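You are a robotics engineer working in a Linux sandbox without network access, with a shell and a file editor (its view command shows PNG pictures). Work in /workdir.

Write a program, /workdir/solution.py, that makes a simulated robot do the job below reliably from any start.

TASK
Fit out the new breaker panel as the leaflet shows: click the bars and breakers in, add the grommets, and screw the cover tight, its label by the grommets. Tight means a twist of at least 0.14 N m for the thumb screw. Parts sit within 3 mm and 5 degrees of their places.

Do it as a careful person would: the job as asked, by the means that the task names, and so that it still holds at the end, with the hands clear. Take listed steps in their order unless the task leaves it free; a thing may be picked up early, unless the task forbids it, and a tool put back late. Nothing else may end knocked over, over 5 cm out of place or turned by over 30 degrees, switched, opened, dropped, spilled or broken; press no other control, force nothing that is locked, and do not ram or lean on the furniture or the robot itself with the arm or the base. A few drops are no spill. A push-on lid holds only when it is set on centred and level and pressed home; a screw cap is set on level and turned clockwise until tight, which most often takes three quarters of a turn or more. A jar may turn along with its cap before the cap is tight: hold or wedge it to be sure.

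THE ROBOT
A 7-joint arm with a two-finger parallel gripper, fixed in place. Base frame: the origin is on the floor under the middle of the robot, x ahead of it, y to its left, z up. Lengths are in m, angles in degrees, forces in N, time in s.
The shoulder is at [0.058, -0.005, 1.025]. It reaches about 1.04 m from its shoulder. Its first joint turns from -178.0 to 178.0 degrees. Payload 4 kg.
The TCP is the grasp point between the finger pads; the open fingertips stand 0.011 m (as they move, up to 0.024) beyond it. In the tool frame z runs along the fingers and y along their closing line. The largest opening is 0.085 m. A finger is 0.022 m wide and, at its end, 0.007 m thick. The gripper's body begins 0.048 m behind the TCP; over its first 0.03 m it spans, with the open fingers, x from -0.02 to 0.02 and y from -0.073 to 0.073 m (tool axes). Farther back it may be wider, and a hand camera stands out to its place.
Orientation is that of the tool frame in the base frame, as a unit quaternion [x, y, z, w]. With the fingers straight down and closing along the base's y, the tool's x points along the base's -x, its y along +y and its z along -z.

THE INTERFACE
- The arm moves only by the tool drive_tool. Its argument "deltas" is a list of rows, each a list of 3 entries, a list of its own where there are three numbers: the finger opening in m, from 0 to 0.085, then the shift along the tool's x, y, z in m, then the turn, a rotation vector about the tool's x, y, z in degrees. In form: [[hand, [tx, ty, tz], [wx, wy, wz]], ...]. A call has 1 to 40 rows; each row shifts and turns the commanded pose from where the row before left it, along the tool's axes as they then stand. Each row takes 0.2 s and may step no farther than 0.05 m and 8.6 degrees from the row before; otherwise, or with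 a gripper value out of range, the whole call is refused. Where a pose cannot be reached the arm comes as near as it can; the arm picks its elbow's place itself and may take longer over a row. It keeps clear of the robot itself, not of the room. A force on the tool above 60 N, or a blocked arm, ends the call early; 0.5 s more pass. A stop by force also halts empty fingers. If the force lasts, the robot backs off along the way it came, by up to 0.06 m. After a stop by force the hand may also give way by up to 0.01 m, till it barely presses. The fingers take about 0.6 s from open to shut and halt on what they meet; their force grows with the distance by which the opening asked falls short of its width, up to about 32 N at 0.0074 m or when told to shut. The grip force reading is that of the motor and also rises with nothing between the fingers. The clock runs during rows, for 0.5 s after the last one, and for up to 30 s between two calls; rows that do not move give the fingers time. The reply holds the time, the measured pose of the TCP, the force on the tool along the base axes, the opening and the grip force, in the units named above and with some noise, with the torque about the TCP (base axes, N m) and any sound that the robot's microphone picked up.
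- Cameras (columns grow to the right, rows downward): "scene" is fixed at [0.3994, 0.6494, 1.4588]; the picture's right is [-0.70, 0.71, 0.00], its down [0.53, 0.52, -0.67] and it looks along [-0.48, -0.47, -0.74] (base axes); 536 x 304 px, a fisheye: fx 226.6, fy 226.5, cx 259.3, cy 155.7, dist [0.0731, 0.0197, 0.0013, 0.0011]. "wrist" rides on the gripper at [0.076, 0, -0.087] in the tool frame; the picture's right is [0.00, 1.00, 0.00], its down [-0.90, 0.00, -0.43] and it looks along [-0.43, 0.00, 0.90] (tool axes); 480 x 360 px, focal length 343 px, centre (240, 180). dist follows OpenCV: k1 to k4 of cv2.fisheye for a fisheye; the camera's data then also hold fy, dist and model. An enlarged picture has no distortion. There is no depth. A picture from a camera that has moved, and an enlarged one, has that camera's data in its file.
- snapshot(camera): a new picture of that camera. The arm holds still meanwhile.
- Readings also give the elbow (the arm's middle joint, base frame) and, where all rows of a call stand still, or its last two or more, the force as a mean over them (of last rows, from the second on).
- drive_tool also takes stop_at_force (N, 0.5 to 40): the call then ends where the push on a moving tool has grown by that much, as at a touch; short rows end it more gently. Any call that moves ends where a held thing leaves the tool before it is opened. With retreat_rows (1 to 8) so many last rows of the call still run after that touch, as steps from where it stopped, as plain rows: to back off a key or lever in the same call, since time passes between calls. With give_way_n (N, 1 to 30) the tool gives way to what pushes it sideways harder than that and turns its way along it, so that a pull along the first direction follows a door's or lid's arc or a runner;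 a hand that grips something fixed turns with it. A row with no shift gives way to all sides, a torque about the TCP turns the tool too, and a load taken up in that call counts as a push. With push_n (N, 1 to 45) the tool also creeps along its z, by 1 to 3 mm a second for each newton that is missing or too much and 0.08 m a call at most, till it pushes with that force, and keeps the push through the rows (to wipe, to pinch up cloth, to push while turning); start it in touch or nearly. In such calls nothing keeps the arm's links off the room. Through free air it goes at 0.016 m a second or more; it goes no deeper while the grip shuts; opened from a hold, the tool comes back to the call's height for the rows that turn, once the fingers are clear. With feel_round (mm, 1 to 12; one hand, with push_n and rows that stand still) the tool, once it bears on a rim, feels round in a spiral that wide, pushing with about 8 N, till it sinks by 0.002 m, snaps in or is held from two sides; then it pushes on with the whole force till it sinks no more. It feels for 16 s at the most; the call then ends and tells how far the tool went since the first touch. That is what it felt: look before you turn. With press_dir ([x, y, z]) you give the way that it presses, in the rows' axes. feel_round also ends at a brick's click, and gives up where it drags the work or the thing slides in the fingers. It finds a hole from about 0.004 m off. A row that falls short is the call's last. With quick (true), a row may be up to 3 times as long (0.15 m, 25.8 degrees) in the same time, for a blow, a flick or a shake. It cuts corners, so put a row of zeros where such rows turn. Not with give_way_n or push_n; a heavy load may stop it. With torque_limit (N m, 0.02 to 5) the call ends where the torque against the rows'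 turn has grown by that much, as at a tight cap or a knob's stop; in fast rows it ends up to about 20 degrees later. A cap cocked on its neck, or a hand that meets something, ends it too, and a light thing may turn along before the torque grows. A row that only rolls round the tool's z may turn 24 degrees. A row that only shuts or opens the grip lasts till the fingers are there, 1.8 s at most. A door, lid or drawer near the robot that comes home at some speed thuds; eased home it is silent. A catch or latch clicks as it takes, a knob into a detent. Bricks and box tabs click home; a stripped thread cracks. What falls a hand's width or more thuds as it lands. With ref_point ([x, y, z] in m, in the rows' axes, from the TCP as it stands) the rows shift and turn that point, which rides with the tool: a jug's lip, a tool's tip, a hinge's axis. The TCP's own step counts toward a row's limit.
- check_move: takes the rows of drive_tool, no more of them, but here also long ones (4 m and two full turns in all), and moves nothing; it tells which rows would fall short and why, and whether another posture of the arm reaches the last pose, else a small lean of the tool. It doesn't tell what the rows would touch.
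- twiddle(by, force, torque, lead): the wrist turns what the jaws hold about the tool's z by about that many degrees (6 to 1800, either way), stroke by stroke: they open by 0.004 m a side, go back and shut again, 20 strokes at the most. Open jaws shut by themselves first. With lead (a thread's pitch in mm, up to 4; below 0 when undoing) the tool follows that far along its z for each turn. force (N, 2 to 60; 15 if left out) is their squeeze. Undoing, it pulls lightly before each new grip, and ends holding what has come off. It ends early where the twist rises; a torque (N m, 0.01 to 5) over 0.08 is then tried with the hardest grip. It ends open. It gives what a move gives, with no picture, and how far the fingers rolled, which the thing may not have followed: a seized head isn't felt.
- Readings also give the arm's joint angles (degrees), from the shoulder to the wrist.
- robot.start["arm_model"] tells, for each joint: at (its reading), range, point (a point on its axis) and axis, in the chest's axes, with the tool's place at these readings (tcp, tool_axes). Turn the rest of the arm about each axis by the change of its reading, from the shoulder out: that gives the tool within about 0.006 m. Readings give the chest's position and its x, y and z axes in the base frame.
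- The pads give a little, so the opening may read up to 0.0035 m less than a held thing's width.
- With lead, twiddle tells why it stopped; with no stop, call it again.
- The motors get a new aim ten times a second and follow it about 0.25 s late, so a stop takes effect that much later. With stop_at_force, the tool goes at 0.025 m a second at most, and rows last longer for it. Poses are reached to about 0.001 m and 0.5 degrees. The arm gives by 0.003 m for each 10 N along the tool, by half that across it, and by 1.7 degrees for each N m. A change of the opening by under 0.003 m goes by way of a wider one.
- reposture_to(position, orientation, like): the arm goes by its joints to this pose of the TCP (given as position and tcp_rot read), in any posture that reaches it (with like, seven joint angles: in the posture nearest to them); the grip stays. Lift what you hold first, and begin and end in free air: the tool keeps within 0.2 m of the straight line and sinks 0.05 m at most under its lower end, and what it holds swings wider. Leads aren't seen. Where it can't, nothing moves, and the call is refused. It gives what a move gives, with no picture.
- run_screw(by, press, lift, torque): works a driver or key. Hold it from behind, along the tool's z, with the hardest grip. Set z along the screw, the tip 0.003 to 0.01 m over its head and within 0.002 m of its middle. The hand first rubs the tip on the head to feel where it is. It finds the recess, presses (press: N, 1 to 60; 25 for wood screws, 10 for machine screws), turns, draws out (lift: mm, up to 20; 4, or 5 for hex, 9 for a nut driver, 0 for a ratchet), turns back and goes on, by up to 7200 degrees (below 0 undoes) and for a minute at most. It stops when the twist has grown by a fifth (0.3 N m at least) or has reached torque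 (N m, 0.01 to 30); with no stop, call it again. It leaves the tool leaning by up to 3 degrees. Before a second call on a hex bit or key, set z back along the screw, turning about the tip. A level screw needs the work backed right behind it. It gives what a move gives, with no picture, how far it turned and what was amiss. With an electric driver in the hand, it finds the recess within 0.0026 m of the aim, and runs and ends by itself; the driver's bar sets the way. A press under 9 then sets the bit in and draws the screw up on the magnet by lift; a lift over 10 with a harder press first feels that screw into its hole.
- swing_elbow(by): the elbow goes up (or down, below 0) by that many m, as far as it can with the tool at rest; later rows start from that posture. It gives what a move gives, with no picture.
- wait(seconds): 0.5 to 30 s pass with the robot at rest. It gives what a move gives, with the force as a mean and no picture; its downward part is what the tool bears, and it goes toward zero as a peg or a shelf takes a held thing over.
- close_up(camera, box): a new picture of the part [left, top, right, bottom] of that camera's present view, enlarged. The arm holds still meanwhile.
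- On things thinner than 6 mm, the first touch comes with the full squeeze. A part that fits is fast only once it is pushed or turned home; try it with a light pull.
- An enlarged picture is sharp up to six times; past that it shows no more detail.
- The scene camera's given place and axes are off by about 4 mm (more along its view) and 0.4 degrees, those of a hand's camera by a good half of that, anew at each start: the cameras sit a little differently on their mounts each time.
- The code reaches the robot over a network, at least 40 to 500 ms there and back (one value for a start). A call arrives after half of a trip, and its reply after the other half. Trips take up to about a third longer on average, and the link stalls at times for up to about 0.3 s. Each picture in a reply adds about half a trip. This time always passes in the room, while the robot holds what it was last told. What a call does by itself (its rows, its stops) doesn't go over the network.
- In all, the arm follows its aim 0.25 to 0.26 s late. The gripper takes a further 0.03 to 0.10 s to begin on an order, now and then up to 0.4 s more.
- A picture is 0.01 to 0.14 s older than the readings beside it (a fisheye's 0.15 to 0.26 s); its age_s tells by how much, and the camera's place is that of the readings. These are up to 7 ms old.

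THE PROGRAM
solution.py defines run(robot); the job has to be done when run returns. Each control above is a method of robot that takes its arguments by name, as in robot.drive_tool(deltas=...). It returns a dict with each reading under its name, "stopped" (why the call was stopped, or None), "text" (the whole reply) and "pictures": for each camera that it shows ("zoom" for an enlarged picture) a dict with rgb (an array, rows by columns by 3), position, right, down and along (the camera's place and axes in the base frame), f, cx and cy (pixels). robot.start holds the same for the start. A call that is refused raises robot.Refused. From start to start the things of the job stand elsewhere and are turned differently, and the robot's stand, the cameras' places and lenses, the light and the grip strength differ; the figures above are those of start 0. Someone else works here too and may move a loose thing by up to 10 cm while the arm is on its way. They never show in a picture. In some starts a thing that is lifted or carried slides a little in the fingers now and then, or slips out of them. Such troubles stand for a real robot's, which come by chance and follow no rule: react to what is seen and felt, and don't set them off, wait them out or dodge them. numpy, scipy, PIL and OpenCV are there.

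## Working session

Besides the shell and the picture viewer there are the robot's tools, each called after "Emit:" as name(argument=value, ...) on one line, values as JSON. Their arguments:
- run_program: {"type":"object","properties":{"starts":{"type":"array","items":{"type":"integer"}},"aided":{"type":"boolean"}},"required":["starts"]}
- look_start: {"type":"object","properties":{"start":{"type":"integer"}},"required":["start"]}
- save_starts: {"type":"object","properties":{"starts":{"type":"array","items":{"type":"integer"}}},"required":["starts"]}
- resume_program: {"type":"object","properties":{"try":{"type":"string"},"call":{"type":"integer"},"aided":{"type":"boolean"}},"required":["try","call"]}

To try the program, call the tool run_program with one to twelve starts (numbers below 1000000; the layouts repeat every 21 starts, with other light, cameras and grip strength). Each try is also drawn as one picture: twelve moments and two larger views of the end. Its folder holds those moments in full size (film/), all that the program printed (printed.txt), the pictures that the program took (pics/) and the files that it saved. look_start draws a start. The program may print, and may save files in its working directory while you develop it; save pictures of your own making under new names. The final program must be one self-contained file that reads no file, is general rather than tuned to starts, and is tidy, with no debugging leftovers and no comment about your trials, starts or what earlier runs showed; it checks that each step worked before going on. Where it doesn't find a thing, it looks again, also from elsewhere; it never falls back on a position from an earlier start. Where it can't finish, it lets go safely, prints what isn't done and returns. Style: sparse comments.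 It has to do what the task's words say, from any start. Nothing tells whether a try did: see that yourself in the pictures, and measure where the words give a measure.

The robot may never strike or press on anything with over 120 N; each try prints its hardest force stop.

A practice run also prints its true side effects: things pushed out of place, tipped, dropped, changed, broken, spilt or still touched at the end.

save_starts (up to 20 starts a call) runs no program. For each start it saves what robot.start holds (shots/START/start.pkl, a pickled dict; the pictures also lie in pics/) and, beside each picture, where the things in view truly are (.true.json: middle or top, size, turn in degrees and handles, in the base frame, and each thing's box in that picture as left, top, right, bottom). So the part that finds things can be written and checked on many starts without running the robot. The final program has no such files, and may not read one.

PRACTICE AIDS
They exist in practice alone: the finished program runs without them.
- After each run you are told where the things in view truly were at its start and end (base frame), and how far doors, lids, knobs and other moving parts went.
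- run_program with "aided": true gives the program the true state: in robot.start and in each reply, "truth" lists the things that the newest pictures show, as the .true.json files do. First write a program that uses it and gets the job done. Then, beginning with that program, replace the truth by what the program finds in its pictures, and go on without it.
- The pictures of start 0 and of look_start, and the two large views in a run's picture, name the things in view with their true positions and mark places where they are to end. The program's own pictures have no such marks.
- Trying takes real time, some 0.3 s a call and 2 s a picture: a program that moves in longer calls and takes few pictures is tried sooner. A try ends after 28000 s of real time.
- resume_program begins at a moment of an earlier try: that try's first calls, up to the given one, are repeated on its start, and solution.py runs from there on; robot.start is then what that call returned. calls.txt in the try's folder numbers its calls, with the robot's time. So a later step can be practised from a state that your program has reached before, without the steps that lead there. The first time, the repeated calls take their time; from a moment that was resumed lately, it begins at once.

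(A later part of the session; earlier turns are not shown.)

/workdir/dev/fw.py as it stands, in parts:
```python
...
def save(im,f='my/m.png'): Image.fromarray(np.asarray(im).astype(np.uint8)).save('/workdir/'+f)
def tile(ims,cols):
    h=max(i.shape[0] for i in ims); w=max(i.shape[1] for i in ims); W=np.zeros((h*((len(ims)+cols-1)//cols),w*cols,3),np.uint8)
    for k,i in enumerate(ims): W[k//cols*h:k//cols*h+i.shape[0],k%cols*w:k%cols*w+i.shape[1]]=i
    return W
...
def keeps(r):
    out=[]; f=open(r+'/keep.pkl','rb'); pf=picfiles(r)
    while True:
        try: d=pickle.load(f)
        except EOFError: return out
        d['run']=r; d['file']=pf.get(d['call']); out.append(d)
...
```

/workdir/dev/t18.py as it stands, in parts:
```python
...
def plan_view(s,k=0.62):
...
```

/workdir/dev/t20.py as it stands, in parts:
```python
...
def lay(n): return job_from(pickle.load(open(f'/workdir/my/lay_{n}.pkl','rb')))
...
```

```bash
cd /workdir; cat src/g_job.py; cat dev/hook.py dev/x5.py dev/build.sh
```

```text
# ---------------------------------------------------------------- handling

HEAD, THREAD, LEAD = 0.019, 0.005, 0.0008
TIGHT = 0.2
TRIES = ((1, 0), (-1, 0), (0, 1), (0, -1), (1, 1), (-1, -1), (1, -1), (-1, 1), (2, 0), (-2, 0), (0, 2), (0, -2))


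class Seat:
    """A place in the box (mm): where a part ends, from where it goes in and how hard it is pushed."""

    def __init__(self, shape, x, y, z, entry, push, clicks=False, aside=0):
        self.shape, self.spot, self.push, self.clicks = shape, np.array([x, y, z]) * MM, push, clicks
        self.entry, self.aside, self.thing = entry * MM, aside * MM, None

    @property
    def filled(self):
        return self.thing is not None and self.thing.placed


def leaflet_seats():
    """Bars, breakers from the left, grommets, cover and screws, in the leaflet's order."""
    seats = [Seat(NEUTRAL_BAR, 0, 65, SEAT, 5.5, 10, True), Seat(GROUND_BAR, 0, -65, SEAT, 5.5, 10, True)]
    left = -6 * PITCH
    for shape in (MAIN, DOUBLE, RED_20, BLUE_15, YELLOW_GF, RED_20, RED_20, BLUE_15, YELLOW_GF, BLUE_15):
        width = PITCH * (2 if shape in (MAIN, DOUBLE) else 1)
        seats.append(Seat(shape, left + width / 2, 0, BUS, 6.5, 14, True, 15))
        left += width
    seats += [Seat(GROMMET, x, -93, NOTCH, RIM - NOTCH, 8) for x in (-80, 0, 80)]
    seats += [Seat(COVER, 0, 0, RIM, 10, 4)]
    return seats + [Seat(SCREW, x, y, RIM - 6, 9, 3) for x, y in HOLES]


class Fitter(Planner):
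    def __init__(self, robot):
        super().__init__(robot)
        self.seats = leaflet_seats()
        self.held = self.hold = self.width = None

    @property
    def held_pose(self):
        return self.arm.pose * self.hold.inverse()

    def opening_for(self, tool, width, world):
        """The widest useful opening that keeps the fingers off the neighbours."""
        rooms = np.array([0.009, 0.006, 0.0045, ROOM])
        tools = Pose.stack([tool])
        gap = np.array([self.room(tools, width, world, room)[0] for room in rooms])
        return min(width + 2 * rooms[np.argmax(gap >= min(gap[-1], 0.004) - 3e-4)], 0.085)

    def inspect(self, thing):
        """Measures the thing anew from where the hand is."""
        shape, view = thing.shape, self.arm.picture()
        seen = Sighting(self.evidence(shape, [view], thing), thing.pose, FLAT, (4, 3, 2, 1.5, 1, 0.7))
        log(' inspect', shape.name, seen.fit, seen.colour, seen.edge, (seen.pose.p - thing.pose.p) / MM, turn_vector(seen.pose.R @ thing.pose.R.T)[2])
        keep(self, 'inspect', view, shape, seen.pose)
        if seen.fit < 0.45 or seen.edge < 0.25 and seen.colour < 0.2:
            thing.lose()
            raise Mishap(f'the {shape.name} is not where it was')
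        if thing.views and self.slack(shape, thing.pose) is FREE:
            seen = self.sight(self.evidence(shape, thing.views + [view], thing), thing.pose)
        thing.pose = seen.pose
        self.review([view], thing.middle, 0.15, thing)
        if self.lost():
            raise Mishap('a neighbour is not where it was')

    def pick(self, thing, move):
        arm, world = self.arm, self.solids(thing)
        tool = thing.pose * move.hold
        arm.opening = self.opening_for(tool, move.width, world)
        if not self.travel(tool.backed(0.055)):
            raise Mishap(f'there is no way to the {thing.shape.name}')
        self.inspect(thing)
        tool = thing.pose * move.hold
        if self.room(Pose.stack([tool]), move.width, world)[0] < -0.002:
            raise Mishap(f'the {thing.shape.name} needs another grip')
        arm.opening = opening = self.opening_for(tool, move.width, world)
        arm.aim = arm.pose
        arm.move(tool.backed(0.04), settle=1)
        reached = arm.move(tool, step=0.01, stop_at_force=5) or np.linalg.norm(arm.pose.p - tool.p) < 0.003
        if reached:
            arm.home_in(tool, 0.0008, 2)
            arm.grip(move.width - 0.011)
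            arm.hold_still(1)
        log(' grip', reached, arm.width / MM, (arm.pose.p - tool.p) / MM, arm.force)
        if not reached or not -0.004 < arm.width - move.width < 0.0028:
            self.let_go(opening)
            thing.lose()
            raise Mishap(f'the {thing.shape.name} was missed')
        off = arm.pose.R.T @ (tool.p - arm.pose.p)
        twist = turn_vector(arm.pose.R.T @ tool.R)
        self.hold = move.hold * Pose(off * [1, 0, 1], about(1, twist[1])).inverse()
        self.held, self.width, thing.views = thing, move.width, []

    def let_go(self, opening):
        """Opens the fingers and draws them back."""
        arm = self.arm
        arm.grip(opening)
        self.held = None
        arm.move(arm.aim.backed(0.025), step=0.008, stop_at_force=8)
        arm.move(arm.aim.backed(0.03), step=0.015, settle=2)

    def check_grip(self):
        arm, thing = self.arm, self.held
        if 'left the tool' in arm.stopped or arm.width < self.width - 0.0045:
            thing.pose, self.held = self.held_pose, None
            log(' DROP', thing.shape.name, self.panel.inverse().of(thing.middle) / MM, arm.width, arm.heard)
            thing.lose()
            arm.move(arm.aim.raised(0.06), step=0.02)
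            raise Mishap(f'the {thing.shape.name} slipped out of the fingers')

    def carry(self, pose):
        """Takes the held thing to a pose, low and slowly."""
        arm, thing = self.arm, self.held
        for margin in (0.03,) * (thing.shape is COVER) + (0.014, 0.009, 0.005):
            stops = self.way(pose * self.hold, self.load(thing.shape, self.hold, self.width), self.solids(thing), margin, laden=True)
            arrived = stops and arm.move(*stops, step=0.02, angle=4 if thing.shape is COVER else 8.2, settle=2)
            log(' carry', arrived, arm.force, arm.moment, stops and [q.p[2] - self.table for q in stops], arm.stopped)
            self.check_grip()
            if arrived:
                return
        raise Failure(f'there is no way to carry the {thing.shape.name}')

    def look_in_hand(self):
        """Measures how the thing sits in the fingers, since it may have slid."""
        arm, shape = self.arm, self.held.shape
        arm.hold_still(1)
        self.check_grip()
        view = arm.picture().expect(self.scenery(self.held))

        def fit(pose, slack):
            pose, fits = align(shape, pose, [view], slack, (2, 1.5, 1, 0.5, 0.3, 0.3), arm.pose.R)
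            return fits.mean(), pose

        slack = (0.003, 0.0005, 0.003, 0.05, 0.05, 0.005) if shape is COVER else (0.002, 0.0001, 0.002, 0.002, 0.03, 0.002)
        steady = fit(self.held_pose, (0.0007, 0.0001, 0.0001, 0.002, 0.002, 0.002))[0]
        slid, pose = max((fit(self.held_pose.raised(-slide), slack) for slide in (0, 0.003, 0.006, 0.009)), key=lambda f: f[0])
        log(' in hand', shape.name, steady, slid, (pose.of(shape.middle) - self.held_pose.of(shape.middle)) @ self.panel.R / MM, turn_vector(arm.pose.R.T @ pose.R @ self.held_pose.R.T @ arm.pose.R))
        keep(self, 'hand', view, shape, self.held_pose)
        if slid > max(steady + 0.12, 0.5):
            self.hold = pose.inverse() * arm.pose

    def lower(self, target, force, beyond):
        """Goes straight down till the force is met; gives the height that is left."""
        arm = self.arm
        arm.move(arm.aim.raised(target.p[2] - self.held_pose.p[2] - beyond), step=0.004, stop_at_force=force, settle=1)
        log(' lower', (self.held_pose.p - target.p) @ self.panel.R / MM, arm.force, arm.heard, arm.stopped[:50])
        self.check_grip()
        return self.held_pose.p[2] - target.p[2]

    def feel(self, target, force):
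        self.arm.feel_down(force, 3)
        log(' felt', (self.held_pose.p - target.p) @ self.panel.R / MM, self.arm.force, self.arm.heard)
        self.check_grip()
        return self.held_pose.p[2] - target.p[2]

    def hover(self, pose, within=0.0004):
        self.arm.move(pose * self.hold, step=0.008, settle=1)
        self.check_grip()
        self.arm.home_in(pose * self.hold, within)
        self.check_grip()

    def release(self):
        thing, arm = self.held, self.arm
        thing.pose = self.held_pose
        self.let_go(self.opening_for(arm.pose, self.width, self.solids(thing)))

    def set_down(self, target):
        thing = self.held
        self.carry(target.raised(0.012))
        self.look_in_hand()
        self.hover(target.raised(0.005), 0.001)
        self.lower(target, 5 if thing.shape is COVER else 2, 0.03)
        self.release()
        thing.pose = thing.shape.levelled(thing.pose, self.table) or thing.pose

    def holds_fast(self):
        """Tries the part with a light pull."""
        arm = self.arm
        held = not arm.move(arm.aim.raised(0.008), step=0.002, stop_at_force=5)
        log(' pull', held, arm.force, arm.stopped[:50])
        self.check_grip()
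        return held

    def push_in(self, seat, target, feeling):
        """One try at pushing the held part home from where it hovers."""
        arm = self.arm
        left = self.lower(target, seat.push, 0.008)
        for _ in range(feeling):
            if 'snap' not in arm.heard and left > 0.0025:
                left = self.feel(target, seat.push)
        if not seat.clicks:
            return left < (0.01 if seat.shape is GROMMET else 0.0025)
        if 'snap' not in arm.heard and left < 0.0035:
            left = self.lower(target, 2 * seat.push, 0.014)
        return 'snap' in arm.heard or left < 0.001 and self.holds_fast()

    def insert(self, seat, target):
        """Pushes the held part home, trying round about where it lands on an edge."""
        arm, thing = self.arm, self.held
        for i, (dx, dy) in enumerate(((0, 0),) * 2 + TRIES):
            if i in (0, 1, 4, 8):
                self.look_in_hand()
            self.hover(target.moved(self.panel.R @ [dx * MM, dy * MM, seat.entry + 0.003]))
            if self.push_in(seat, target, (i < 2 and seat.shape is not COVER) * (1 + (seat.shape is SCREW))):
                self.release()
                thing.pose, thing.fast = target, seat.clicks
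                return
            arm.move(arm.aim.raised(target.p[2] + seat.entry + 0.005 - self.held_pose.p[2]), step=0.005)
            self.check_grip()
        raise Failure(f'the {thing.shape.name} does not go in')

    def verify(self, thing):
        """Looks whether the part sits where it was put."""
        shape, target = thing.shape, thing.pose
        if shape is COVER:
            self.measure(thing)
            holes = np.c_[HOLES, np.zeros(4)] * MM
            off = thing.pose.of(holes) - target.of(holes)
            log(' holes', off @ self.panel.R / MM)
            if np.linalg.norm(off[:, :2], axis=1).max() > 0.0022 or np.abs(off[:, 2]).max() > 0.0025:
                raise Mishap('the cover is not in its place')
            thing.pose = Pose(np.r_[thing.pose.p[:2], target.p[2]], about(2, thing.pose.yaw))
        else:
            view = self.arm.picture()
            slack = (0.0007, 0.0007, 0.004) if shape is SCREW else (0.003,) * 3
            seen = Sighting(self.evidence(shape, [view], thing), target, slack + (0.03,) * 3, (3, 2, 1.5, 1, 0.7))
            keep(self, 'placed', view, shape, target)
            off, twist = seen.pose.of(shape.middle) - thing.middle, between(seen.pose.R[:, 2], target.R[:, 2])
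            log(' verify', seen.fit, seen.colour, seen.edge, off @ self.panel.R / MM, turn_vector(seen.pose.R @ target.R.T) @ self.panel.R)
            if not thing.fast and (seen.fit < 0.45 or np.linalg.norm(off) > 0.0028 or twist > 5):
                thing.lose()
                raise Mishap(f'the {shape.name} is not in its place')
        thing.placed = True

    def sits_in(self, thing, goal):
        shape = thing.shape
        return np.linalg.norm(thing.middle - goal.of(shape.middle)) < 0.002 and shape.apart(thing.pose.R, goal.R) < 4

    def install(self, seat):
        shape, goal, thing = seat.shape, self.panel * Pose(seat.spot), None
        hover = self.panel.R @ [seat.aside, 0, seat.entry + 0.012]
        for _ in range(12):
            try:
                while self.lost():
                    self.seek(self.lost()[0])
                loose = [other for other in self.things if other.shape is shape and not other.placed]
                loose.sort(key=lambda other: (other is not thing, np.linalg.norm(other.middle - goal.p)))
                if shape in (GROMMET, SCREW) and self.sits_in(loose[0], goal):
                    seat.thing, loose[0].pose, loose[0].placed = loose[0], goal, True
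                    return
                if shape is COVER and not loose[0].views:
                    self.measure(loose[0])
                for thing, graze in itertools.product(loose, (0, 0.002)):
                    move = self.plan(thing, goal, hover, 47, 0.085 if seat.aside else 0.045, graze)
                    if move:
                        break
                else:
                    raise Failure(f'there is no grip for the {shape.name}')
                self.pick(thing, move)
                if move.final:
                    self.carry(move.target.moved(hover))
                    self.insert(seat, move.target)
                    self.verify(thing)
                    seat.thing = thing
                    return
                self.set_down(move.target)
            except Mishap as mishap:
                log('MISHAP', mishap)
        raise Failure(f'the {shape.name} could not be fitted')

    def strokes(self, thing, seated):
        """The hold that allows the longest turn about a screw, and the angles at which that turn begins and ends."""
        grips = grips_of(SCREW)
        costs = self.options(SCREW, seated * Pose(np.zeros((3, 3)), about(2, [0, 5, 10])), self.solids(thing), 65, 0.01)
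        easy = costs.transpose(1, 0, 2).reshape(72, -1) < grips.cost + 3
        runs = np.zeros(easy.shape)
        for i in range(144):
            runs[i % 72] = (runs[(i - 1) % 72] + 1) * easy[i % 72]
        merit = 2 * np.log(np.clip(runs, 0.01, 50)) - 2 * grips.cost - 2 * grips.poses.R[:, 2, 2]
        merit -= 20 * np.linalg.norm(grips.poses.p[:, :2], axis=1)
        end, g = np.unravel_index(merit.argmax(), merit.shape)
        log(' strokes', runs[end, g] * 5 - 5, grips.poses.p[g] / MM, grips.poses.R[g, :, 2], grips.cost[g])
        if runs[end, g] < 4:
            raise Failure('a thumb screw is out of reach')
        return grips.poses[g], 5 * end, 5 * (end + 1 - min(runs[end, g], 55))

    def tighten(self, seat):
        """Turns the screw stroke by stroke till the twist stops the wrist twice."""
        arm, thing = self.arm, seat.thing
        seated = self.panel * Pose(seat.spot - UP * THREAD)
        hold, begin, end = self.strokes(thing, seated)
        pace = 18 if np.linalg.norm(hold.p[:2]) < MM and hold.R[2, 2] < -0.999 else 8.2

        def arc(a, b, pace, sink=0):
            angles = np.linspace(a, b, int(abs(b - a) / pace) + 2)
            return seated * Pose(np.outer(np.linspace(0, sink, len(angles)), -UP), about(2, angles)) * hold

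        arm.opening = opening = HEAD + 0.009
        there = arc(begin, end, pace)[0]
        if not self.travel(there.raised(0.03)) or not arm.move(there, step=0.008, stop_at_force=5):
            raise Failure('there is no way to a thumb screw')
        turned = stops = 0
        while turned < 4000:
            if np.linalg.norm(arm.pose.p - there.p) > 0.002 or angle_of(arm.pose.R @ there.R.T) > 3:
                arm.home_in(there, 0.001, 2)
            stroke = arc(begin, end, pace, 0.0003 + (begin - end) / 360 * LEAD)
            through = arm.follow(Pose.join([Pose.stack([arm.pose]), stroke]), grips={1: 0}, torque_limit=TIGHT, quick=pace > 10)
            angle = begin - (begin - (seated.inverse() * arm.pose * hold.inverse()).yaw + 10) % 360 + 10
            turned += begin - angle
            log('  stroke', int(turned), arm.width / MM, arm.force, (arm.pose.p - arc(angle, angle, 1).p[0]) / MM, arm.stopped[:30], arm.heard)
            if abs(arm.width - HEAD) > 0.004:
                break
            stops += not through and 'torque' in arm.stopped and turned > 1500
            if stops == 2:
                arm.grip(opening)
                arm.move(arm.aim.raised(0.04), step=0.01)
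                thing.pose, thing.fast = seated, True
                return
            arm.follow(Pose.join([Pose.stack([arm.pose]), arc(angle, begin, max(pace, 12))[1:]]), 1, {0: opening}, quick=True)
            log('  back', (arm.pose.p - there.p) / MM, arm.force, arm.stopped[:30])
        arm.grip(opening)
        arm.move(arm.aim.raised(0.04), step=0.01)
        raise Failure('a thumb screw does not come tight')

    def fit_out(self):
        self.survey()
        for seat in self.seats:
            if seat.shape is COVER:
                self.review(self.look_twice(self.on_panel(0, -60, 60), 0.3), self.panel.p, 0.2)
            for earlier in self.seats[:self.seats.index(seat) + 1]:
                if not earlier.filled:
                    self.install(earlier)
            checkpoint(self, str(self.seats.index(seat)))
        for seat in self.seats[-len(HOLES):]:
            self.tighten(seat)


import time, pickle, os, traceback
np.set_printoptions(suppress=True, linewidth=250, precision=2)
LOG=open('log.txt','w'); CLOCK=[0,0.0]; T0=time.process_time()
def fmt(a):
    if isinstance(a,(float,np.floating)): return '%.3g'%a
    if isinstance(a,np.ndarray): return '['+' '.join('%.*f'%(1 if np.abs(a).max()>1.01 else 3,x) for x in a.ravel())+']'
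    if isinstance(a,list): return '['+' '.join(map(fmt,a))+']'
    return str(a)
def log(*a): LOG.write('%d %.0f/%.0f '%(CLOCK[0],CLOCK[1],time.process_time()-T0)+' '.join(map(fmt,a))+'\n'); LOG.flush()
def state(s): return dict(panel=(s.panel.p,s.panel.R),table=s.table,mount=(s.arm.mount.p,s.arm.mount.R),tone=s.arm.tone,bias=s.arm.bias,lens=(s.arm.lens.p,s.arm.lens.R),width=s.arm.width,opening=s.arm.opening,
    arm=(s.arm.shoulder,s.arm.upper,s.arm.fore,s.arm.wrist),tool=(s.arm.reading.p,s.arm.reading.R),things=[(t.shape.name,None if t.pose is None else (t.pose.p,t.pose.R),t.placed) for t in s.things],call=CLOCK[0])
def keep(s,kind,view,shape,pose):
    with open('keep.pkl','ab') as f: pickle.dump(dict(state(s),kind=kind,shape=shape.name,pose=(pose.p,pose.R)),f)
def checkpoint(s,name):
    s.arm.hold_still(1); pickle.dump(state(s),open(f'state_{name}.pkl','wb')); log('CHECKPOINT',name)
def restore(s,path):
    d=pickle.load(open(path,'rb')); a=s.arm
    s.panel,s.table,a.mount,a.tone,a.opening,s.surveyed=Pose(*d['panel']),d['table'],Pose(*d['mount']),d['tone'],d['opening'],True
    for t,(n,p,placed) in zip(sorted(s.things,key=lambda t:t.shape.name),sorted(d['things'],key=lambda t:t[0])): t.pose,t.placed=p and Pose(*p),placed
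    CLOCK[0]=d['call']; a.bias=d.get('bias',EYE); a.aim=a.pose
def note(*a):
    with open('notes.pkl','ab') as f: pickle.dump((CLOCK[0],)+a,f)
class Spy:
    def __init__(s,robot,first=None):
        s.robot,s.start,s.Refused=robot,robot.start,robot.Refused
        if first: s.start={**pickle.load(open(first,'rb')),**{k:v for k,v in robot.start.items() if k!='pictures'}}
        else: pickle.dump(dict(robot.start),open('start.pkl','wb'))
    def __getattr__(s,name):
        def call(**k):
            CLOCK[0]+=1; r=getattr(s.robot,name)(**k); CLOCK[1]=r.get('t',CLOCK[1]); s.last=r; return r
        return call
def run(robot):
    s=Fitter(Spy(robot)); arm=s.arm
    try:
        s.fit_out(); print('done')
    except Exception as e:
        log(traceback.format_exc()); print('failed',e)
    try:
        seat=s.seats[16]
        if seat.thing and seat.thing.fast and s.held is None:
            th=seat.thing; seated=th.pose; hold,begin,end=s.strokes(th,seated)
            T=lambda a: seated*Pose(R=about(2,a))*hold
            arm.opening=0.028
            s.travel(T(begin).raised(0.03)); arm.move(T(begin),step=0.008); arm.home_in(T(begin)); arm.grip(0); a=begin
            log('EXP grip force',arm.robot.last['grip_force'])
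            for lim in (0.1,0.14,0.18,0.22,0.26,0.32,0.4):
                arm.move(T(a-28),angle=4,torque_limit=lim); b=(seated.inverse()*arm.pose*hold.inverse()).yaw
                log('EXP',lim,(a-b)%360,arm.stopped[:200],arm.heard); a=b
            arm.grip(0.028); arm.move(T(a+60)); arm.move(T(a+120),settle=1)
            if hold.R[2,2]<-0.99:
                for tq in (0.15,0.25):
                    r=arm.read(arm.robot.twiddle(by=120,torque=tq,lead=0.8)); log('EXP twiddle',tq,r['text'].replace('\n',' | ')[:420])
            arm.aim=arm.pose; arm.opening=0.035; arm.move(arm.aim.raised(0.04),step=0.01)
        s.look_twice(s.on_panel(0,0,60),0.36)
    except Exception as e:
        log(traceback.format_exc())
#!/bin/bash
cd /workdir; cat src/*.py dev/hook.py "$@" > solution.py; python3 -c "import ast;ast.parse(open('solution.py').read())" && wc -l solution.py
```

```bash
cd /workdir; ls runs | tail -12; ls runs/017_*6 | head -30; for s in runs/017_*; do echo == $s; grep -E "EXP|strokes|Failure|Error" $s/log.txt | cut -c1-420; done
```

```text
016_start10
016_start5
017_start12
017_start13
017_start15
017_start16
017_start17
017_start18
017_start20
017_start22
017_start6
017_start8
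runs/017_start16:
calls.txt
film
film.png
keep.pkl
log.txt
notes.pkl
pics
printed.txt
solution.py
start.pkl
state_0.pkl
state_1.pkl
state_10.pkl
state_11.pkl
state_12.pkl
state_13.pkl
state_14.pkl
state_15.pkl
state_16.pkl
state_17.pkl
state_18.pkl
state_19.pkl
state_2.pkl
state_3.pkl
state_4.pkl
state_5.pkl
state_6.pkl
state_7.pkl
state_8.pkl
== runs/017_start12
    raise Failure(f'there is no grip for the {shape.name}')
<run_path>.Failure: there is no grip for the ground bar
== runs/017_start13
    raise Failure(f'there is no grip for the {shape.name}')
<run_path>.Failure: there is no grip for the ground bar
== runs/017_start15
530 952/120  strokes 280 [0.0 0.0 39.3] [0.000 0.000 -1.000] 0
567 1121/120  strokes 75 [6.8 0.0 42.7] [-0.500 0.000 -0.866] 0.0733
    raise Failure('a thumb screw does not come tight')
<run_path>.Failure: a thumb screw does not come tight
710 1532/123  strokes 280 [0.0 0.0 39.3] [0.000 0.000 -1.000] 0
718 1546/123 EXP grip force 25.9
719 1547/123 EXP 0.1 3.15 stopped in row 3: the torque grew by the amount asked; the commanded pose is now the measured one 
720 1548/123 EXP 0.14 3.9 stopped in row 3: the torque grew by the amount asked; the commanded pose is now the measured one 
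721 1549/123 EXP 0.18 4.51 stopped in row 3: the torque grew by the amount asked; the commanded pose is now the measured one 
722 1553/123 EXP 0.22 28.1  
723 1555/123 EXP 0.26 27.9  
724 1558/123 EXP 0.32 27.7  
725 1560/123 EXP 0.4 27.4  
729 1577/123 EXP twiddle 0.15 t: 1577.2 | position: [0.5747, 0.1431, 0.8359] | tcp_rot: [0.472, 0.882, -0.002, 0.001] | wrist_force: [0.2, 0.0, -0.5] | mean force: [-0.06, -0.02, 0.08] | moment: [-0.01, 0.01, 0.01] | gripper_width: 0.0286 | grip_force: 0.1 | joint angles: [-10.1, 52.8, -49.0, 83.5, 42.5, 63.3, 76.6] | elbow: [0.3867, -0.0643, 1.2826] | chest position: [0.0001, 0.0001, 1.0248] | chest axes: [[1.0, 0.0
730 1587/123 EXP twiddle 0.25 t: 1586.7 | position: [0.5719, 0.1457, 0.8358] | tcp_rot: [0.999, 0.033, 0.001, 0.0] | wrist_force: [0.2, 0.2, 1.0] | mean force: [0.12, -0.17, -0.16] | moment: [0.0, -0.02, 0.06] | gripper_width: 0.0286 | grip_force: 0.0 | joint angles: [11.5, 42.5, -7.4, 85.2, 6.4, 52.6, -17.0] | elbow: [0.338, 0.0501, 1.3359] | chest position: [0.0001, 0.0001, 1.0248] | chest axes: [[1.0, 0.0, 0.0], [
== runs/017_start16
500 810/106  strokes 260 [0.0 0.0 39.3] [0.000 0.000 -1.000] 0
    raise Failure('a thumb screw does not come tight')
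<run_path>.Failure: a thumb screw does not come tight
== runs/017_start17
    raise Failure(f'the {thing.shape.name} does not go in')
<run_path>.Failure: the ground bar does not go in
== runs/017_start18
486 832/102  strokes 270 [0.0 0.0 39.3] [0.000 0.000 -1.000] 0
513 934/103  strokes 125 [-6.8 0.0 42.7] [0.500 0.000 -0.866] 0.0733
    raise Failure('a thumb screw does not come tight')
<run_path>.Failure: a thumb screw does not come tight
613 1279/106  strokes 270 [0.0 0.0 39.3] [0.000 0.000 -1.000] 0
621 1293/106 EXP grip force 34
622 1294/106 EXP 0.1 0.695 stopped in row 2: the torque grew by the amount asked; the commanded pose is now the measured one 
623 1295/106 EXP 0.14 0.511 stopped in row 2: the torque grew by the amount asked; the commanded pose is now the measured one 
624 1296/106 EXP 0.18 0.978 stopped in row 2: the torque grew by the amount asked; the commanded pose is now the measured one 
625 1297/106 EXP 0.22 1.02 stopped in row 2: the torque grew by the amount asked; the commanded pose is now the measured one 
626 1300/106 EXP 0.26 27.6  
627 1302/106 EXP 0.32 27.7  
628 1304/106 EXP 0.4 27.5  
632 1321/106 EXP twiddle 0.15 t: 1320.9 | position: [0.5022, 0.2159, 0.835] | tcp_rot: [0.114, 0.993, 0.002, -0.001] | wrist_force: [0.6, 1.1, -0.2] | mean force: [0.09, 0.08, 0.0] | moment: [0.0, -0.01, 0.03] | gripper_width: 0.0285 | grip_force: 0.0 | joint angles: [-8.3, 56.4, -64.1, 92.8, 54.3, 66.8, 97.8] | elbow: [0.4001, -0.0571, 1.2625] | chest position: [-0.0002, -0.0001, 1.0245] | chest axes: [[1.0, 0.0, 0.
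633 1338/106 EXP twiddle 0.25 t: 1337.8 | position: [0.5031, 0.2161, 0.8351] | tcp_rot: [0.915, 0.403, 0.001, -0.004] | wrist_force: [0.1, -0.3, 0.0] | mean force: [0.1, -0.06, -0.08] | moment: [-0.01, -0.03, -0.01] | gripper_width: 0.0285 | grip_force: 0.1 | joint angles: [14.8, 39.7, -17.2, 93.6, 13.9, 48.7, 10.1] | elbow: [0.3218, 0.063, 1.3525] | chest position: [-0.0002, -0.0001, 1.0245] | chest axes: [[1.0, 0.0
== runs/017_start20
    raise Failure(f'there is no grip for the {shape.name}')
<run_path>.Failure: there is no grip for the thumb screw
== runs/017_start22
    raise Failure(f'there is no grip for the {shape.name}')
<run_path>.Failure: there is no grip for the grommet
== runs/017_start6
529 1107/112  strokes 265 [0.0 0.0 39.3] [0.000 0.000 -1.000] 0
552 1222/113  strokes 95 [6.8 0.0 42.7] [-0.500 0.000 -0.866] 0.0733
    raise Failure('there is no way to a thumb screw')
<run_path>.Failure: there is no way to a thumb screw
552 1222/115  strokes 265 [0.0 0.0 39.3] [0.000 0.000 -1.000] 0
560 1239/115 EXP grip force 35.2
561 1240/115 EXP 0.1 0.627 stopped in row 2: the torque grew by the amount asked; the commanded pose is now the measured one 
562 1242/116 EXP 0.14 0.873 stopped in row 2: the torque grew by the amount asked; the commanded pose is now the measured one 
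563 1243/116 EXP 0.18 2 stopped in row 2: the torque grew by the amount asked; the commanded pose is now the measured one 
564 1245/116 EXP 0.22 2.62 stopped in row 3: the torque grew by the amount asked; the commanded pose is now the measured one 
565 1248/116 EXP 0.26 21.2 stopped in row 7: the torque grew by the amount asked; the commanded pose is now the measured one 
566 1252/116 EXP 0.32 27.4  
567 1254/116 EXP 0.4 27.2  
571 1274/116 EXP twiddle 0.15 t: 1274.2 | position: [0.5372, 0.2516, 0.8357] | tcp_rot: [0.177, 0.984, -0.001, 0.0] | wrist_force: [0.0, -0.7, 0.7] | mean force: [-0.23, -0.03, -0.01] | moment: [0.0, -0.03, 0.0] | gripper_width: 0.0282 | grip_force: 0.0 | joint angles: [8.0, 48.8, -36.2, 82.6, 31.3, 58.9, 108.4] | elbow: [0.3725, 0.0355, 1.3026] | chest position: [-0.0001, -0.0, 1.0246] | chest axes: [[1.0, 0.0, 0.0]
572 1288/116 EXP twiddle 0.25 t: 1288.1 | position: [0.5373, 0.2524, 0.8355] | tcp_rot: [0.499, 0.866, 0.002, -0.001] | wrist_force: [0.7, -0.5, 0.1] | mean force: [0.22, -0.01, -0.08] | moment: [0.01, 0.01, 0.04] | gripper_width: 0.0282 | grip_force: 0.1 | joint angles: [12.7, 46.3, -26.6, 82.9, 22.7, 56.1, 75.2] | elbow: [0.3557, 0.0608, 1.3164] | chest position: [-0.0001, -0.0, 1.0246] | chest axes: [[1.0, 0.0, 0.
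== runs/017_start8
    raise Failure(f'there is no grip for the {shape.name}')
<run_path>.Failure: there is no grip for the grommet
```

```bash
cd /workdir; cat dev/fw.py dev/t20.py dev/t26.py dev/sub.py dev/lg.sh dev/t33.py dev/t18.py
```

```text
import glob, json, pickle, time, sys
SRC=''.join(open(f).read() for f in sorted(glob.glob('/workdir/src/*.py')))
open('/tmp/src_all.py','w').write(SRC); exec(compile(SRC,'/tmp/src_all.py','exec'))
from PIL import Image
def loadpic(f):
    d=json.load(open(f[:-4]+'.json')); d['rgb']=np.array(Image.open(f).convert('RGB')); return d
def save(im,f='my/m.png'): Image.fromarray(np.asarray(im).astype(np.uint8)).save('/workdir/'+f)
def tile(ims,cols):
    h=max(i.shape[0] for i in ims); w=max(i.shape[1] for i in ims); W=np.zeros((h*((len(ims)+cols-1)//cols),w*cols,3),np.uint8)
    for k,i in enumerate(ims): W[k//cols*h:k//cols*h+i.shape[0],k%cols*w:k%cols*w+i.shape[1]]=i
    return W
class FakeArm:
    def __init__(s): s.mount=Pose(); s.tone=TABLE_TONE; s.width=0.085; s.lens=Pose([0.076,0,-0.0876],np.array([[0,1,0],[-0.9028,0,-0.43],[-0.43,0,0.9028]]).T)
    def view(s,pic,width=0.085):
        if isinstance(pic,str): pic=loadpic(pic)
        s.pose=s.reading=camera_pose(pic)*s.lens.inverse(); s.bias=EYE; s.width=width; return View(pic,s)
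def draw(view,items,k=2,im=None):
    if im is None: im=cv2.resize(view.rgb,None,fx=k,fy=k,interpolation=cv2.INTER_CUBIC)
    for shape,pose,*c in items:
        rows=view.outline(shape,pose)
        for (u,v) in view.project(pose.of(rows[:,:3]))[0]:
            cv2.circle(im,(int(round((u+.5)*k-.5)),int(round((v+.5)*k-.5))),1 if k>1.5 else 0,c[0] if c else (255,0,255),-1)
    return im
PAL=np.array([(200,160,110),(255,240,190),(130,130,140),(0,0,0),(255,0,0),(0,0,255),(255,255,0),(0,170,0),(255,255,255),(190,130,0),(150,220,255),(255,0,255)],np.uint8)
RUNS=sorted(glob.glob('/workdir/runs/011_start*')+glob.glob('/workdir/runs/012_start*'))
def loadrun(r):
    a=FakeArm(); fs=sorted(glob.glob(r+'/pics/*_wrist.png'))[1:]
    c=pickle.load(open(r+'/cal.pkl','rb')); a.mount=Pose(*c['mount'])
    vs=[a.view(f) for f in fs[-13:]]
    a.tone=np.median([v.tone for v in vs[:6]],0); vs=[a.view(f) for f in fs[-13:]]
    return a,vs,Pose(*c['panel'])
SHAPES={s.name:s for s in list(globals().values()) if isinstance(s,Shape)}
def loaditems(r): return [(SHAPES[n],Pose(p,R)) for n,p,R in pickle.load(open(r+'/items.pkl','rb'))]
np.set_printoptions(suppress=True,linewidth=250,precision=2)
def fmt(a):
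    if isinstance(a,(float,np.floating)): return '%.3g'%a
    if isinstance(a,np.ndarray): return '['+' '.join('%.*f'%(1 if np.abs(a).max()>1.01 else 3,x) for x in a.ravel())+']'
    if isinstance(a,list): return '['+' '.join(map(fmt,a))+']'
    return str(a)
QUIET=[0]
def log(*a):
    if not QUIET[0]: print(*map(fmt,a))
def keep(*a): pass
note=keep
class Dummy:
    Refused=KeyError
    def __init__(s,n): s.start=pickle.load(open(f'/workdir/shots/{n}/start.pkl','rb'))
def job_of(r):
    n=int(r.split('start')[1])%21; s=Fitter(Dummy(n)); items=loaditems(r); s.panel=items[0][1]; s.table=s.panel.p[2]-0.0004; s.surveyed=True
    for sh,p in items[1:]: next(t for t in s.things if t.shape is sh and t.pose is None).pose=p
    return s
def picfiles(r):
    calls=[l.split() for l in open(r+'/calls.txt') if l.split()[0].isdigit()]
    calls=[int(c[0]) for c in calls if c[3] in ('snapshot','close_up')]
    fs=sorted([f for f in glob.glob(r+'/pics/*.png') if not f.split('/')[-1].startswith('000')],key=lambda f:int(f.split('/')[-1].split('_')[0]))
    return dict(zip(calls[len(calls)-len(fs):],fs))
def keeps(r):
    out=[]; f=open(r+'/keep.pkl','rb'); pf=picfiles(r)
    while True:
        try: d=pickle.load(f)
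        except EOFError: return out
        d['run']=r; d['file']=pf.get(d['call']); out.append(d)
def job_from(d,n=None):
    s=Fitter(Dummy(0)); a=s.arm
    s.panel,s.table,a.mount,a.tone,a.opening,a.width,s.surveyed=Pose(*d['panel']),d['table'],Pose(*d['mount']),d['tone'],d['opening'],d['width'],True
    a.shoulder,a.upper,a.fore,a.wrist=d['arm']; a.lens=Pose(*d['lens']); a.reading=Pose(*d['tool']); a.bias=d.get('bias',EYE); a.aim=a.pose
    for t,(n,p,placed) in zip(sorted(s.things,key=lambda t:t.shape.name),sorted(d['things'],key=lambda t:t[0])): t.pose,t.placed=p and Pose(*p),placed
    return s
def view_of(d,s=None):
    s=s or job_from(d); return View(loadpic(d['file']),s.arm)
def ortho2(view,pose,origin,u,v,ulim,vlim,k=8):
    U,V=np.meshgrid(np.arange(ulim[0],ulim[1],1/k),np.arange(vlim[1],vlim[0],-1/k))
    P=(np.array(origin)+U[...,None]*np.array(u)+V[...,None]*np.array(v))*MM
    px=view.project(pose.of(P.reshape(-1,3)))[0].reshape(U.shape+(2,)).astype(np.float32)
    im=cv2.remap(view.rgb,px,None,cv2.INTER_CUBIC)
    for x in range(int(np.ceil(ulim[0]/5)*5),int(ulim[1]),5):
        cv2.line(im,(int((x-ulim[0])*k),0),(int((x-ulim[0])*k),10 if x%10==0 else 5),(255,0,255))
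        if x%10==0: cv2.putText(im,str(x),(int((x-ulim[0])*k)+2,18),0,.35,(255,0,255))
    for y in range(int(np.ceil(vlim[0]/5)*5),int(vlim[1]),5):
        cv2.line(im,(0,int((vlim[1]-y)*k)),(10,int((vlim[1]-y)*k)),(255,0,255)); cv2.putText(im,str(y),(12,int((vlim[1]-y)*k)+3),0,.35,(255,0,255))
    return im
from t18 import *
import os
t=time.time(); g=grips_of(COVER); print(len(g.cost),time.time()-t)
def lay(n): return job_from(pickle.load(open(f'/workdir/my/lay_{n}.pkl','rb')))
LAYS=[0,1,2,3,4,5,7,9,10,11,14,19]
def plan_all(s,which):
    for k,seat in enumerate(leaflet_seats()):
        t=time.time(); goal=s.panel*Pose(seat.spot); hover = s.panel.R @ [seat.aside, 0, seat.entry + 0.012]
        th=[t for t in s.things if t.shape is seat.shape and not t.placed and t.pose]
        if not th: continue
        th=min(th,key=lambda t:np.linalg.norm(t.middle-goal.p))
        for _ in range(4*(k in which)):
            m=s.plan(th,goal,hover,47,0.085 if seat.aside else 0.045) or s.plan(th,goal,hover,47,0.085 if seat.aside else 0.045,0.002)
            if m is None: print('NONE',th.shape.name); break
            th.pose=m.target
            if m.final: break
            th.pose=th.shape.levelled(m.target.raised(-0.008*(th.shape is COVER)),s.table)
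        th.pose,th.placed=goal,True
        if time.time()-t>5: print('   %.1fs'%(time.time()-t))
if __name__=='__main__':
    for n in LAYS[int(sys.argv[1])::2]:
        print('LAYOUT',n); plan_all(lay(n),eval(sys.argv[2]))
from t20 import *
for n in LAYS[int(sys.argv[1])::2]:
    print('LAYOUT',n); s=lay(n); QUIET[0]=0; plan_all(s,[15,16,17,18,19])
    for seat in s.seats[-4:]:
        th=[t for t in s.things if t.shape is SCREW and t.pose and np.linalg.norm(t.pose.p-s.panel.of(seat.spot))<0.003]
        try: s.strokes(th[0] if th else None,s.panel*Pose(seat.spot-UP*THREAD))
        except Failure as e: print(e)
import glob
def sub(f,a,b,n=1):
    f=glob.glob('/workdir/src/'+f+'_*.py')[0] if len(f)==1 else f
    s=open(f).read(); assert s.count(a)>=1,(f,a); open(f,'w').write(s.replace(a,b) if n==0 else s.replace(a,b,n))
def cut(f,a,b,new=''):
    f=glob.glob('/workdir/src/'+f+'_*.py')[0] if len(f)==1 else f
    s=open(f).read(); i=s.index(a); j=s.index(b,i+1) if b else len(s); open(f,'w').write(s[:i]+new+s[j:])
#!/bin/bash
grep -v " stock\|CHECKP\| carry True\|panel fit\|File \|\^\^\|~~" /workdir/runs/$1/log.txt | sed 's/stopped in row [0-9]*: //; s/; the comm.*//; s/the force on the tool.*/F/; s/ cost / c/; s/0.000115/0/g; s/ breaker//; s/-0\.000/0/g; s/0\.000/0/g; s/\(\.[0-9]\)00/\1/g' | cut -c1-170
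import re,glob,sys,collections
acc=collections.defaultdict(list); rej=collections.defaultdict(list)
for f in sorted(glob.glob(f'/workdir/runs/{sys.argv[1]}_*/log.txt')):
    n=f.split('start')[1].split('/')[0]; calls=set()
    for l in open(f):
        m=re.match(r'(\d+) \S+\s+stock (.*) \[(.*)\] (\S+) (\S+) (\S+) (\S+) (\S+) (\S+) (\S+)',l)
        if m:
            calls.add(m[1]); v=[float(m[i]) for i in range(4,10)]
            if m[10]=='True': acc[m[2]].append((v[3],n,m[3],v))
            elif v[5]<4: rej[m[2]].append((v[3],n,m[3],v,m[10]))
    print(n,sorted(calls),end='; ')
print()
for k in acc:
    print(k,'merit median %.2f'%sorted(acc[k])[len(acc[k])//2][0])
    for a in sorted(acc[k])[:(4 if k in('thumb screw','cover rest') else 1)]: print('    acc',*a[1:])
    for a in sorted(rej[k])[::-1][:(3 if k in('thumb screw',) else 1)]: print('    rej',*a[1:])
from fw import *
def plan_view(s,k=0.62):
    im=np.full((int(520*k),int(1300*k),3),230,np.uint8); inv=s.panel.inverse()
    def px(P): q=inv.of(P)/MM; return np.c_[(q[:,0]+650)*k,(240-q[:,1])*k]
    W=Solids.join([PANEL.looks.at(s.panel)]+[t.shape.looks.at(t.pose) for t in s.known() if t.shape is not LEAFLET])
    C=W.corners()
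    for i in np.argsort(C[...,2].max(1)): cv2.fillConvexPoly(im,cv2.convexHull(px(C[i]).round().astype(np.int32)),PAL[W.colour[i]].tolist())
    for r in (0.72,0.9):
        a=np.linspace(0,6.3,200); cv2.polylines(im,[px(s.arm.shoulder+r*np.c_[np.cos(a),np.sin(a),0*a]).round().astype(np.int32)],False,(0,0,0))
    im[-1]=0; im[:,-1]=0
    return im
if __name__=='__main__':
    ims=[]
    for r in RUNS:
        im=plan_view(job_of(r),0.5); cv2.putText(im,str(int(r.split('start')[1])%21),(5,20),0,.7,(0,0,0)); ims.append(im)
    save(tile(ims,2))
```

```bash
cd /workdir/dev; cat > t34.py <<'E'
from t20 import *
for r in sorted(glob.glob('/workdir/runs/017_*')):
    n=int(r.split('start')[1])%21
    if n in (1,): continue
    d=keeps(r)[0]; pickle.dump(d,open(f'/workdir/my/lay_{n}.pkl','wb'))
ims=[]
for n in range(21):
    s=lay(n); im=plan_view(s,0.42); cv2.putText(im,str(n),(5,20),0,.7,(0,0,0)); ims.append(im)
save(tile(ims,3))
E
OMP_NUM_THREADS=1 python3 t34.py; sed -i 's/^LAYS=.*/LAYS=list(range(21))/' t20.py; grep -A40 "strokes 125" ../runs/017_start18/log.txt | cut -c1-160 | head -30;  grep -B45 "Traceback" ../runs/017_start18/log.txt | grep stroke | cut -c1-160 | head -40
```

```text
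8113 3.04036283493042
513 934/103  strokes 125 [-6.8 0.0 42.7] [0.500 0.000 -0.866] 0.0733
516 947/103   stroke 125 18.8 [1.0 -2.3 1.8] [-1.007 0.270 0.030]  
517 951/103   back [1.1 0.8 -0.7] [-0.200 0.000 -0.400] 
518 956/103   stroke 250 18.7 [4.8 -0.5 -0.9] [-0.5 -0.4 -1.8]  
519 960/103   back [-0.068 0.374 -0.670] [-0.400 0.100 0.400] 
520 965/103   stroke 375 19 [2.9 0.0 -0.3] [-0.722 -0.341 -0.670]  
521 969/103   back [-0.5 1.2 0.1] [-0.500 -0.100 -0.400] 
522 970/103   stroke 375 18.7 [0.100 0.200 0.100] [-0.8 0.2 -1.2] stopped in row 2: the torque g 
523 972/103   back [0.632 0.774 -0.370] [0.000 0.500 0.500] 
524 973/103   stroke 375 18.9 [0.600 -0.500 0.100] [-0.691 -0.018 0.130] stopped in row 2: the torque g 
525 975/103   back [-0.668 -0.226 -0.870] [-1.3 0.0 -0.2] 
526 979/103   stroke 501 18.9 [-0.2 -2.5 2.5] [0.2 -1.3 1.0]  
527 984/103   back [0.2 1.5 -2.8] [-0.100 0.600 -0.100] 
530 990/103   stroke 626 18.6 [4.1 -1.6 0.0] [-0.486 -0.516 -0.970]  
531 995/103   back [-0.9 1.8 -0.4] [-0.200 -0.900 -0.300] 
533 1000/103   stroke 751 18.7 [-0.6 -2.3 0.1] [-0.4 -0.7 -2.0]  
534 1005/103   back [1.1 0.9 0.7] [0.000 0.000 0.200] 
535 1010/103   stroke 876 18.8 [4.3 -0.4 0.2] [-0.877 -0.209 -0.770]  
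536 1014/103   back [1.3 1.0 -2.0] [0.400 0.700 -0.200] 
539 1017/103   stroke 876 18.8 [0.100 1.000 -0.100] [-0.764 0.072 0.630] stopped in row 2: the torque g 
540 1019/103   back [0.632 0.474 0.230] [-0.300 0.000 -0.100] 
541 1023/103   stroke 1001 18.9 [0.4 1.6 2.8] [-0.684 -0.214 -0.770]  
542 1028/103   back [-0.2 -0.1 -2.5] [-0.600 -0.500 0.100] 
544 1034/103   stroke 1126 18.7 [-2.3 -1.7 3.2] [-0.1 -1.0 1.0]  
545 1038/103   back [-0.6 -0.4 -2.1] [0.000 0.400 0.100] 
548 1045/103   stroke 1252 18.8 [-4.5 -1.4 3.2] [0.2 -1.6 -1.3]  
549 1050/103   back [0.2 1.1 -1.6] [0.000 0.300 -0.100] 
550 1054/103   stroke 1377 18.9 [-0.7 -0.3 1.6] [-0.079 -0.810 -0.070]  
551 1059/103   back [0.9 2.0 -1.6] [0.800 -0.500 0.000] 
553 1064/103   stroke 1502 18.8 [0.900 0.400 0.000] [-0.2 -1.0 -1.2]  
550 1054/103   stroke 1377 18.9 [-0.7 -0.3 1.6] [-0.079 -0.810 -0.070]  
553 1064/103   stroke 1502 18.8 [0.900 0.400 0.000] [-0.2 -1.0 -1.2]  
555 1073/103   stroke 1627 18.9 [1.0 2.0 0.9] [-1.5 0.7 -0.9]  
557 1082/103   stroke 1753 18.7 [2.0 -0.3 1.8] [-0.2 -1.1 -0.9]  
561 1094/103   stroke 1878 18.5 [4.1 1.0 0.4] [-0.422 -0.841 0.030]  
564 1104/103   stroke 2003 18.9 [-0.5 2.7 1.0] [-0.299 -0.225 -0.570]  
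568 1115/103   stroke 2128 18.7 [-3.0 -2.5 2.6] [-0.785 -0.115 0.630]  
571 1125/103   stroke 2253 18.8 [-2.8 0.6 2.6] [-0.482 -0.412 0.630]  
574 1135/103   stroke 2378 18.6 [-2.0 -1.1 0.5] [-0.3 -1.2 -0.2]  
576 1144/103   stroke 2503 18.7 [-3.5 -0.8 2.5] [-1.2 0.2 -1.3]  
578 1155/103   stroke 2628 18.7 [-1.3 -1.1 1.4] [-0.885 -0.015 -0.270]  
580 1164/103   stroke 2753 18.8 [-1.9 -0.1 2.8] [0.1 -1.7 0.4]  
583 1174/103   stroke 2878 18.8 [-2.7 0.0 3.4] [-0.661 -0.198 0.430]  
585 1184/103   stroke 3003 18.7 [0.7 1.9 0.9] [-0.3 -0.8 -1.3]  
588 1194/103   stroke 3128 18.7 [-1.0 -1.7 1.9] [-0.177 -0.709 0.330]  
591 1204/103   stroke 3253 18.7 [-2.6 -3.0 1.9] [-0.376 -0.708 0.630]  
594 1214/103   stroke 3378 18.7 [0.7 2.4 0.4] [-1.4 0.8 -0.2]  
598 1228/103   stroke 3503 18.1 [-2.9 0.9 3.3] [-1.009 0.368 0.430]  
600 1238/103   stroke 3628 18.6 [-2.7 1.1 2.9] [-0.685 0.085 -0.070]  
603 1249/103   stroke 3753 18.6 [-1.2 0.7 3.0] [-0.654 -0.093 0.330]  
607 1261/103   stroke 3878 18.8 [-1.1 -2.0 1.3] [-1.0 0.4 1.2]  
610 1272/103   stroke 4002 18.6 [-2.6 -1.8 2.4] [-0.151 -0.691 0.330]  
```

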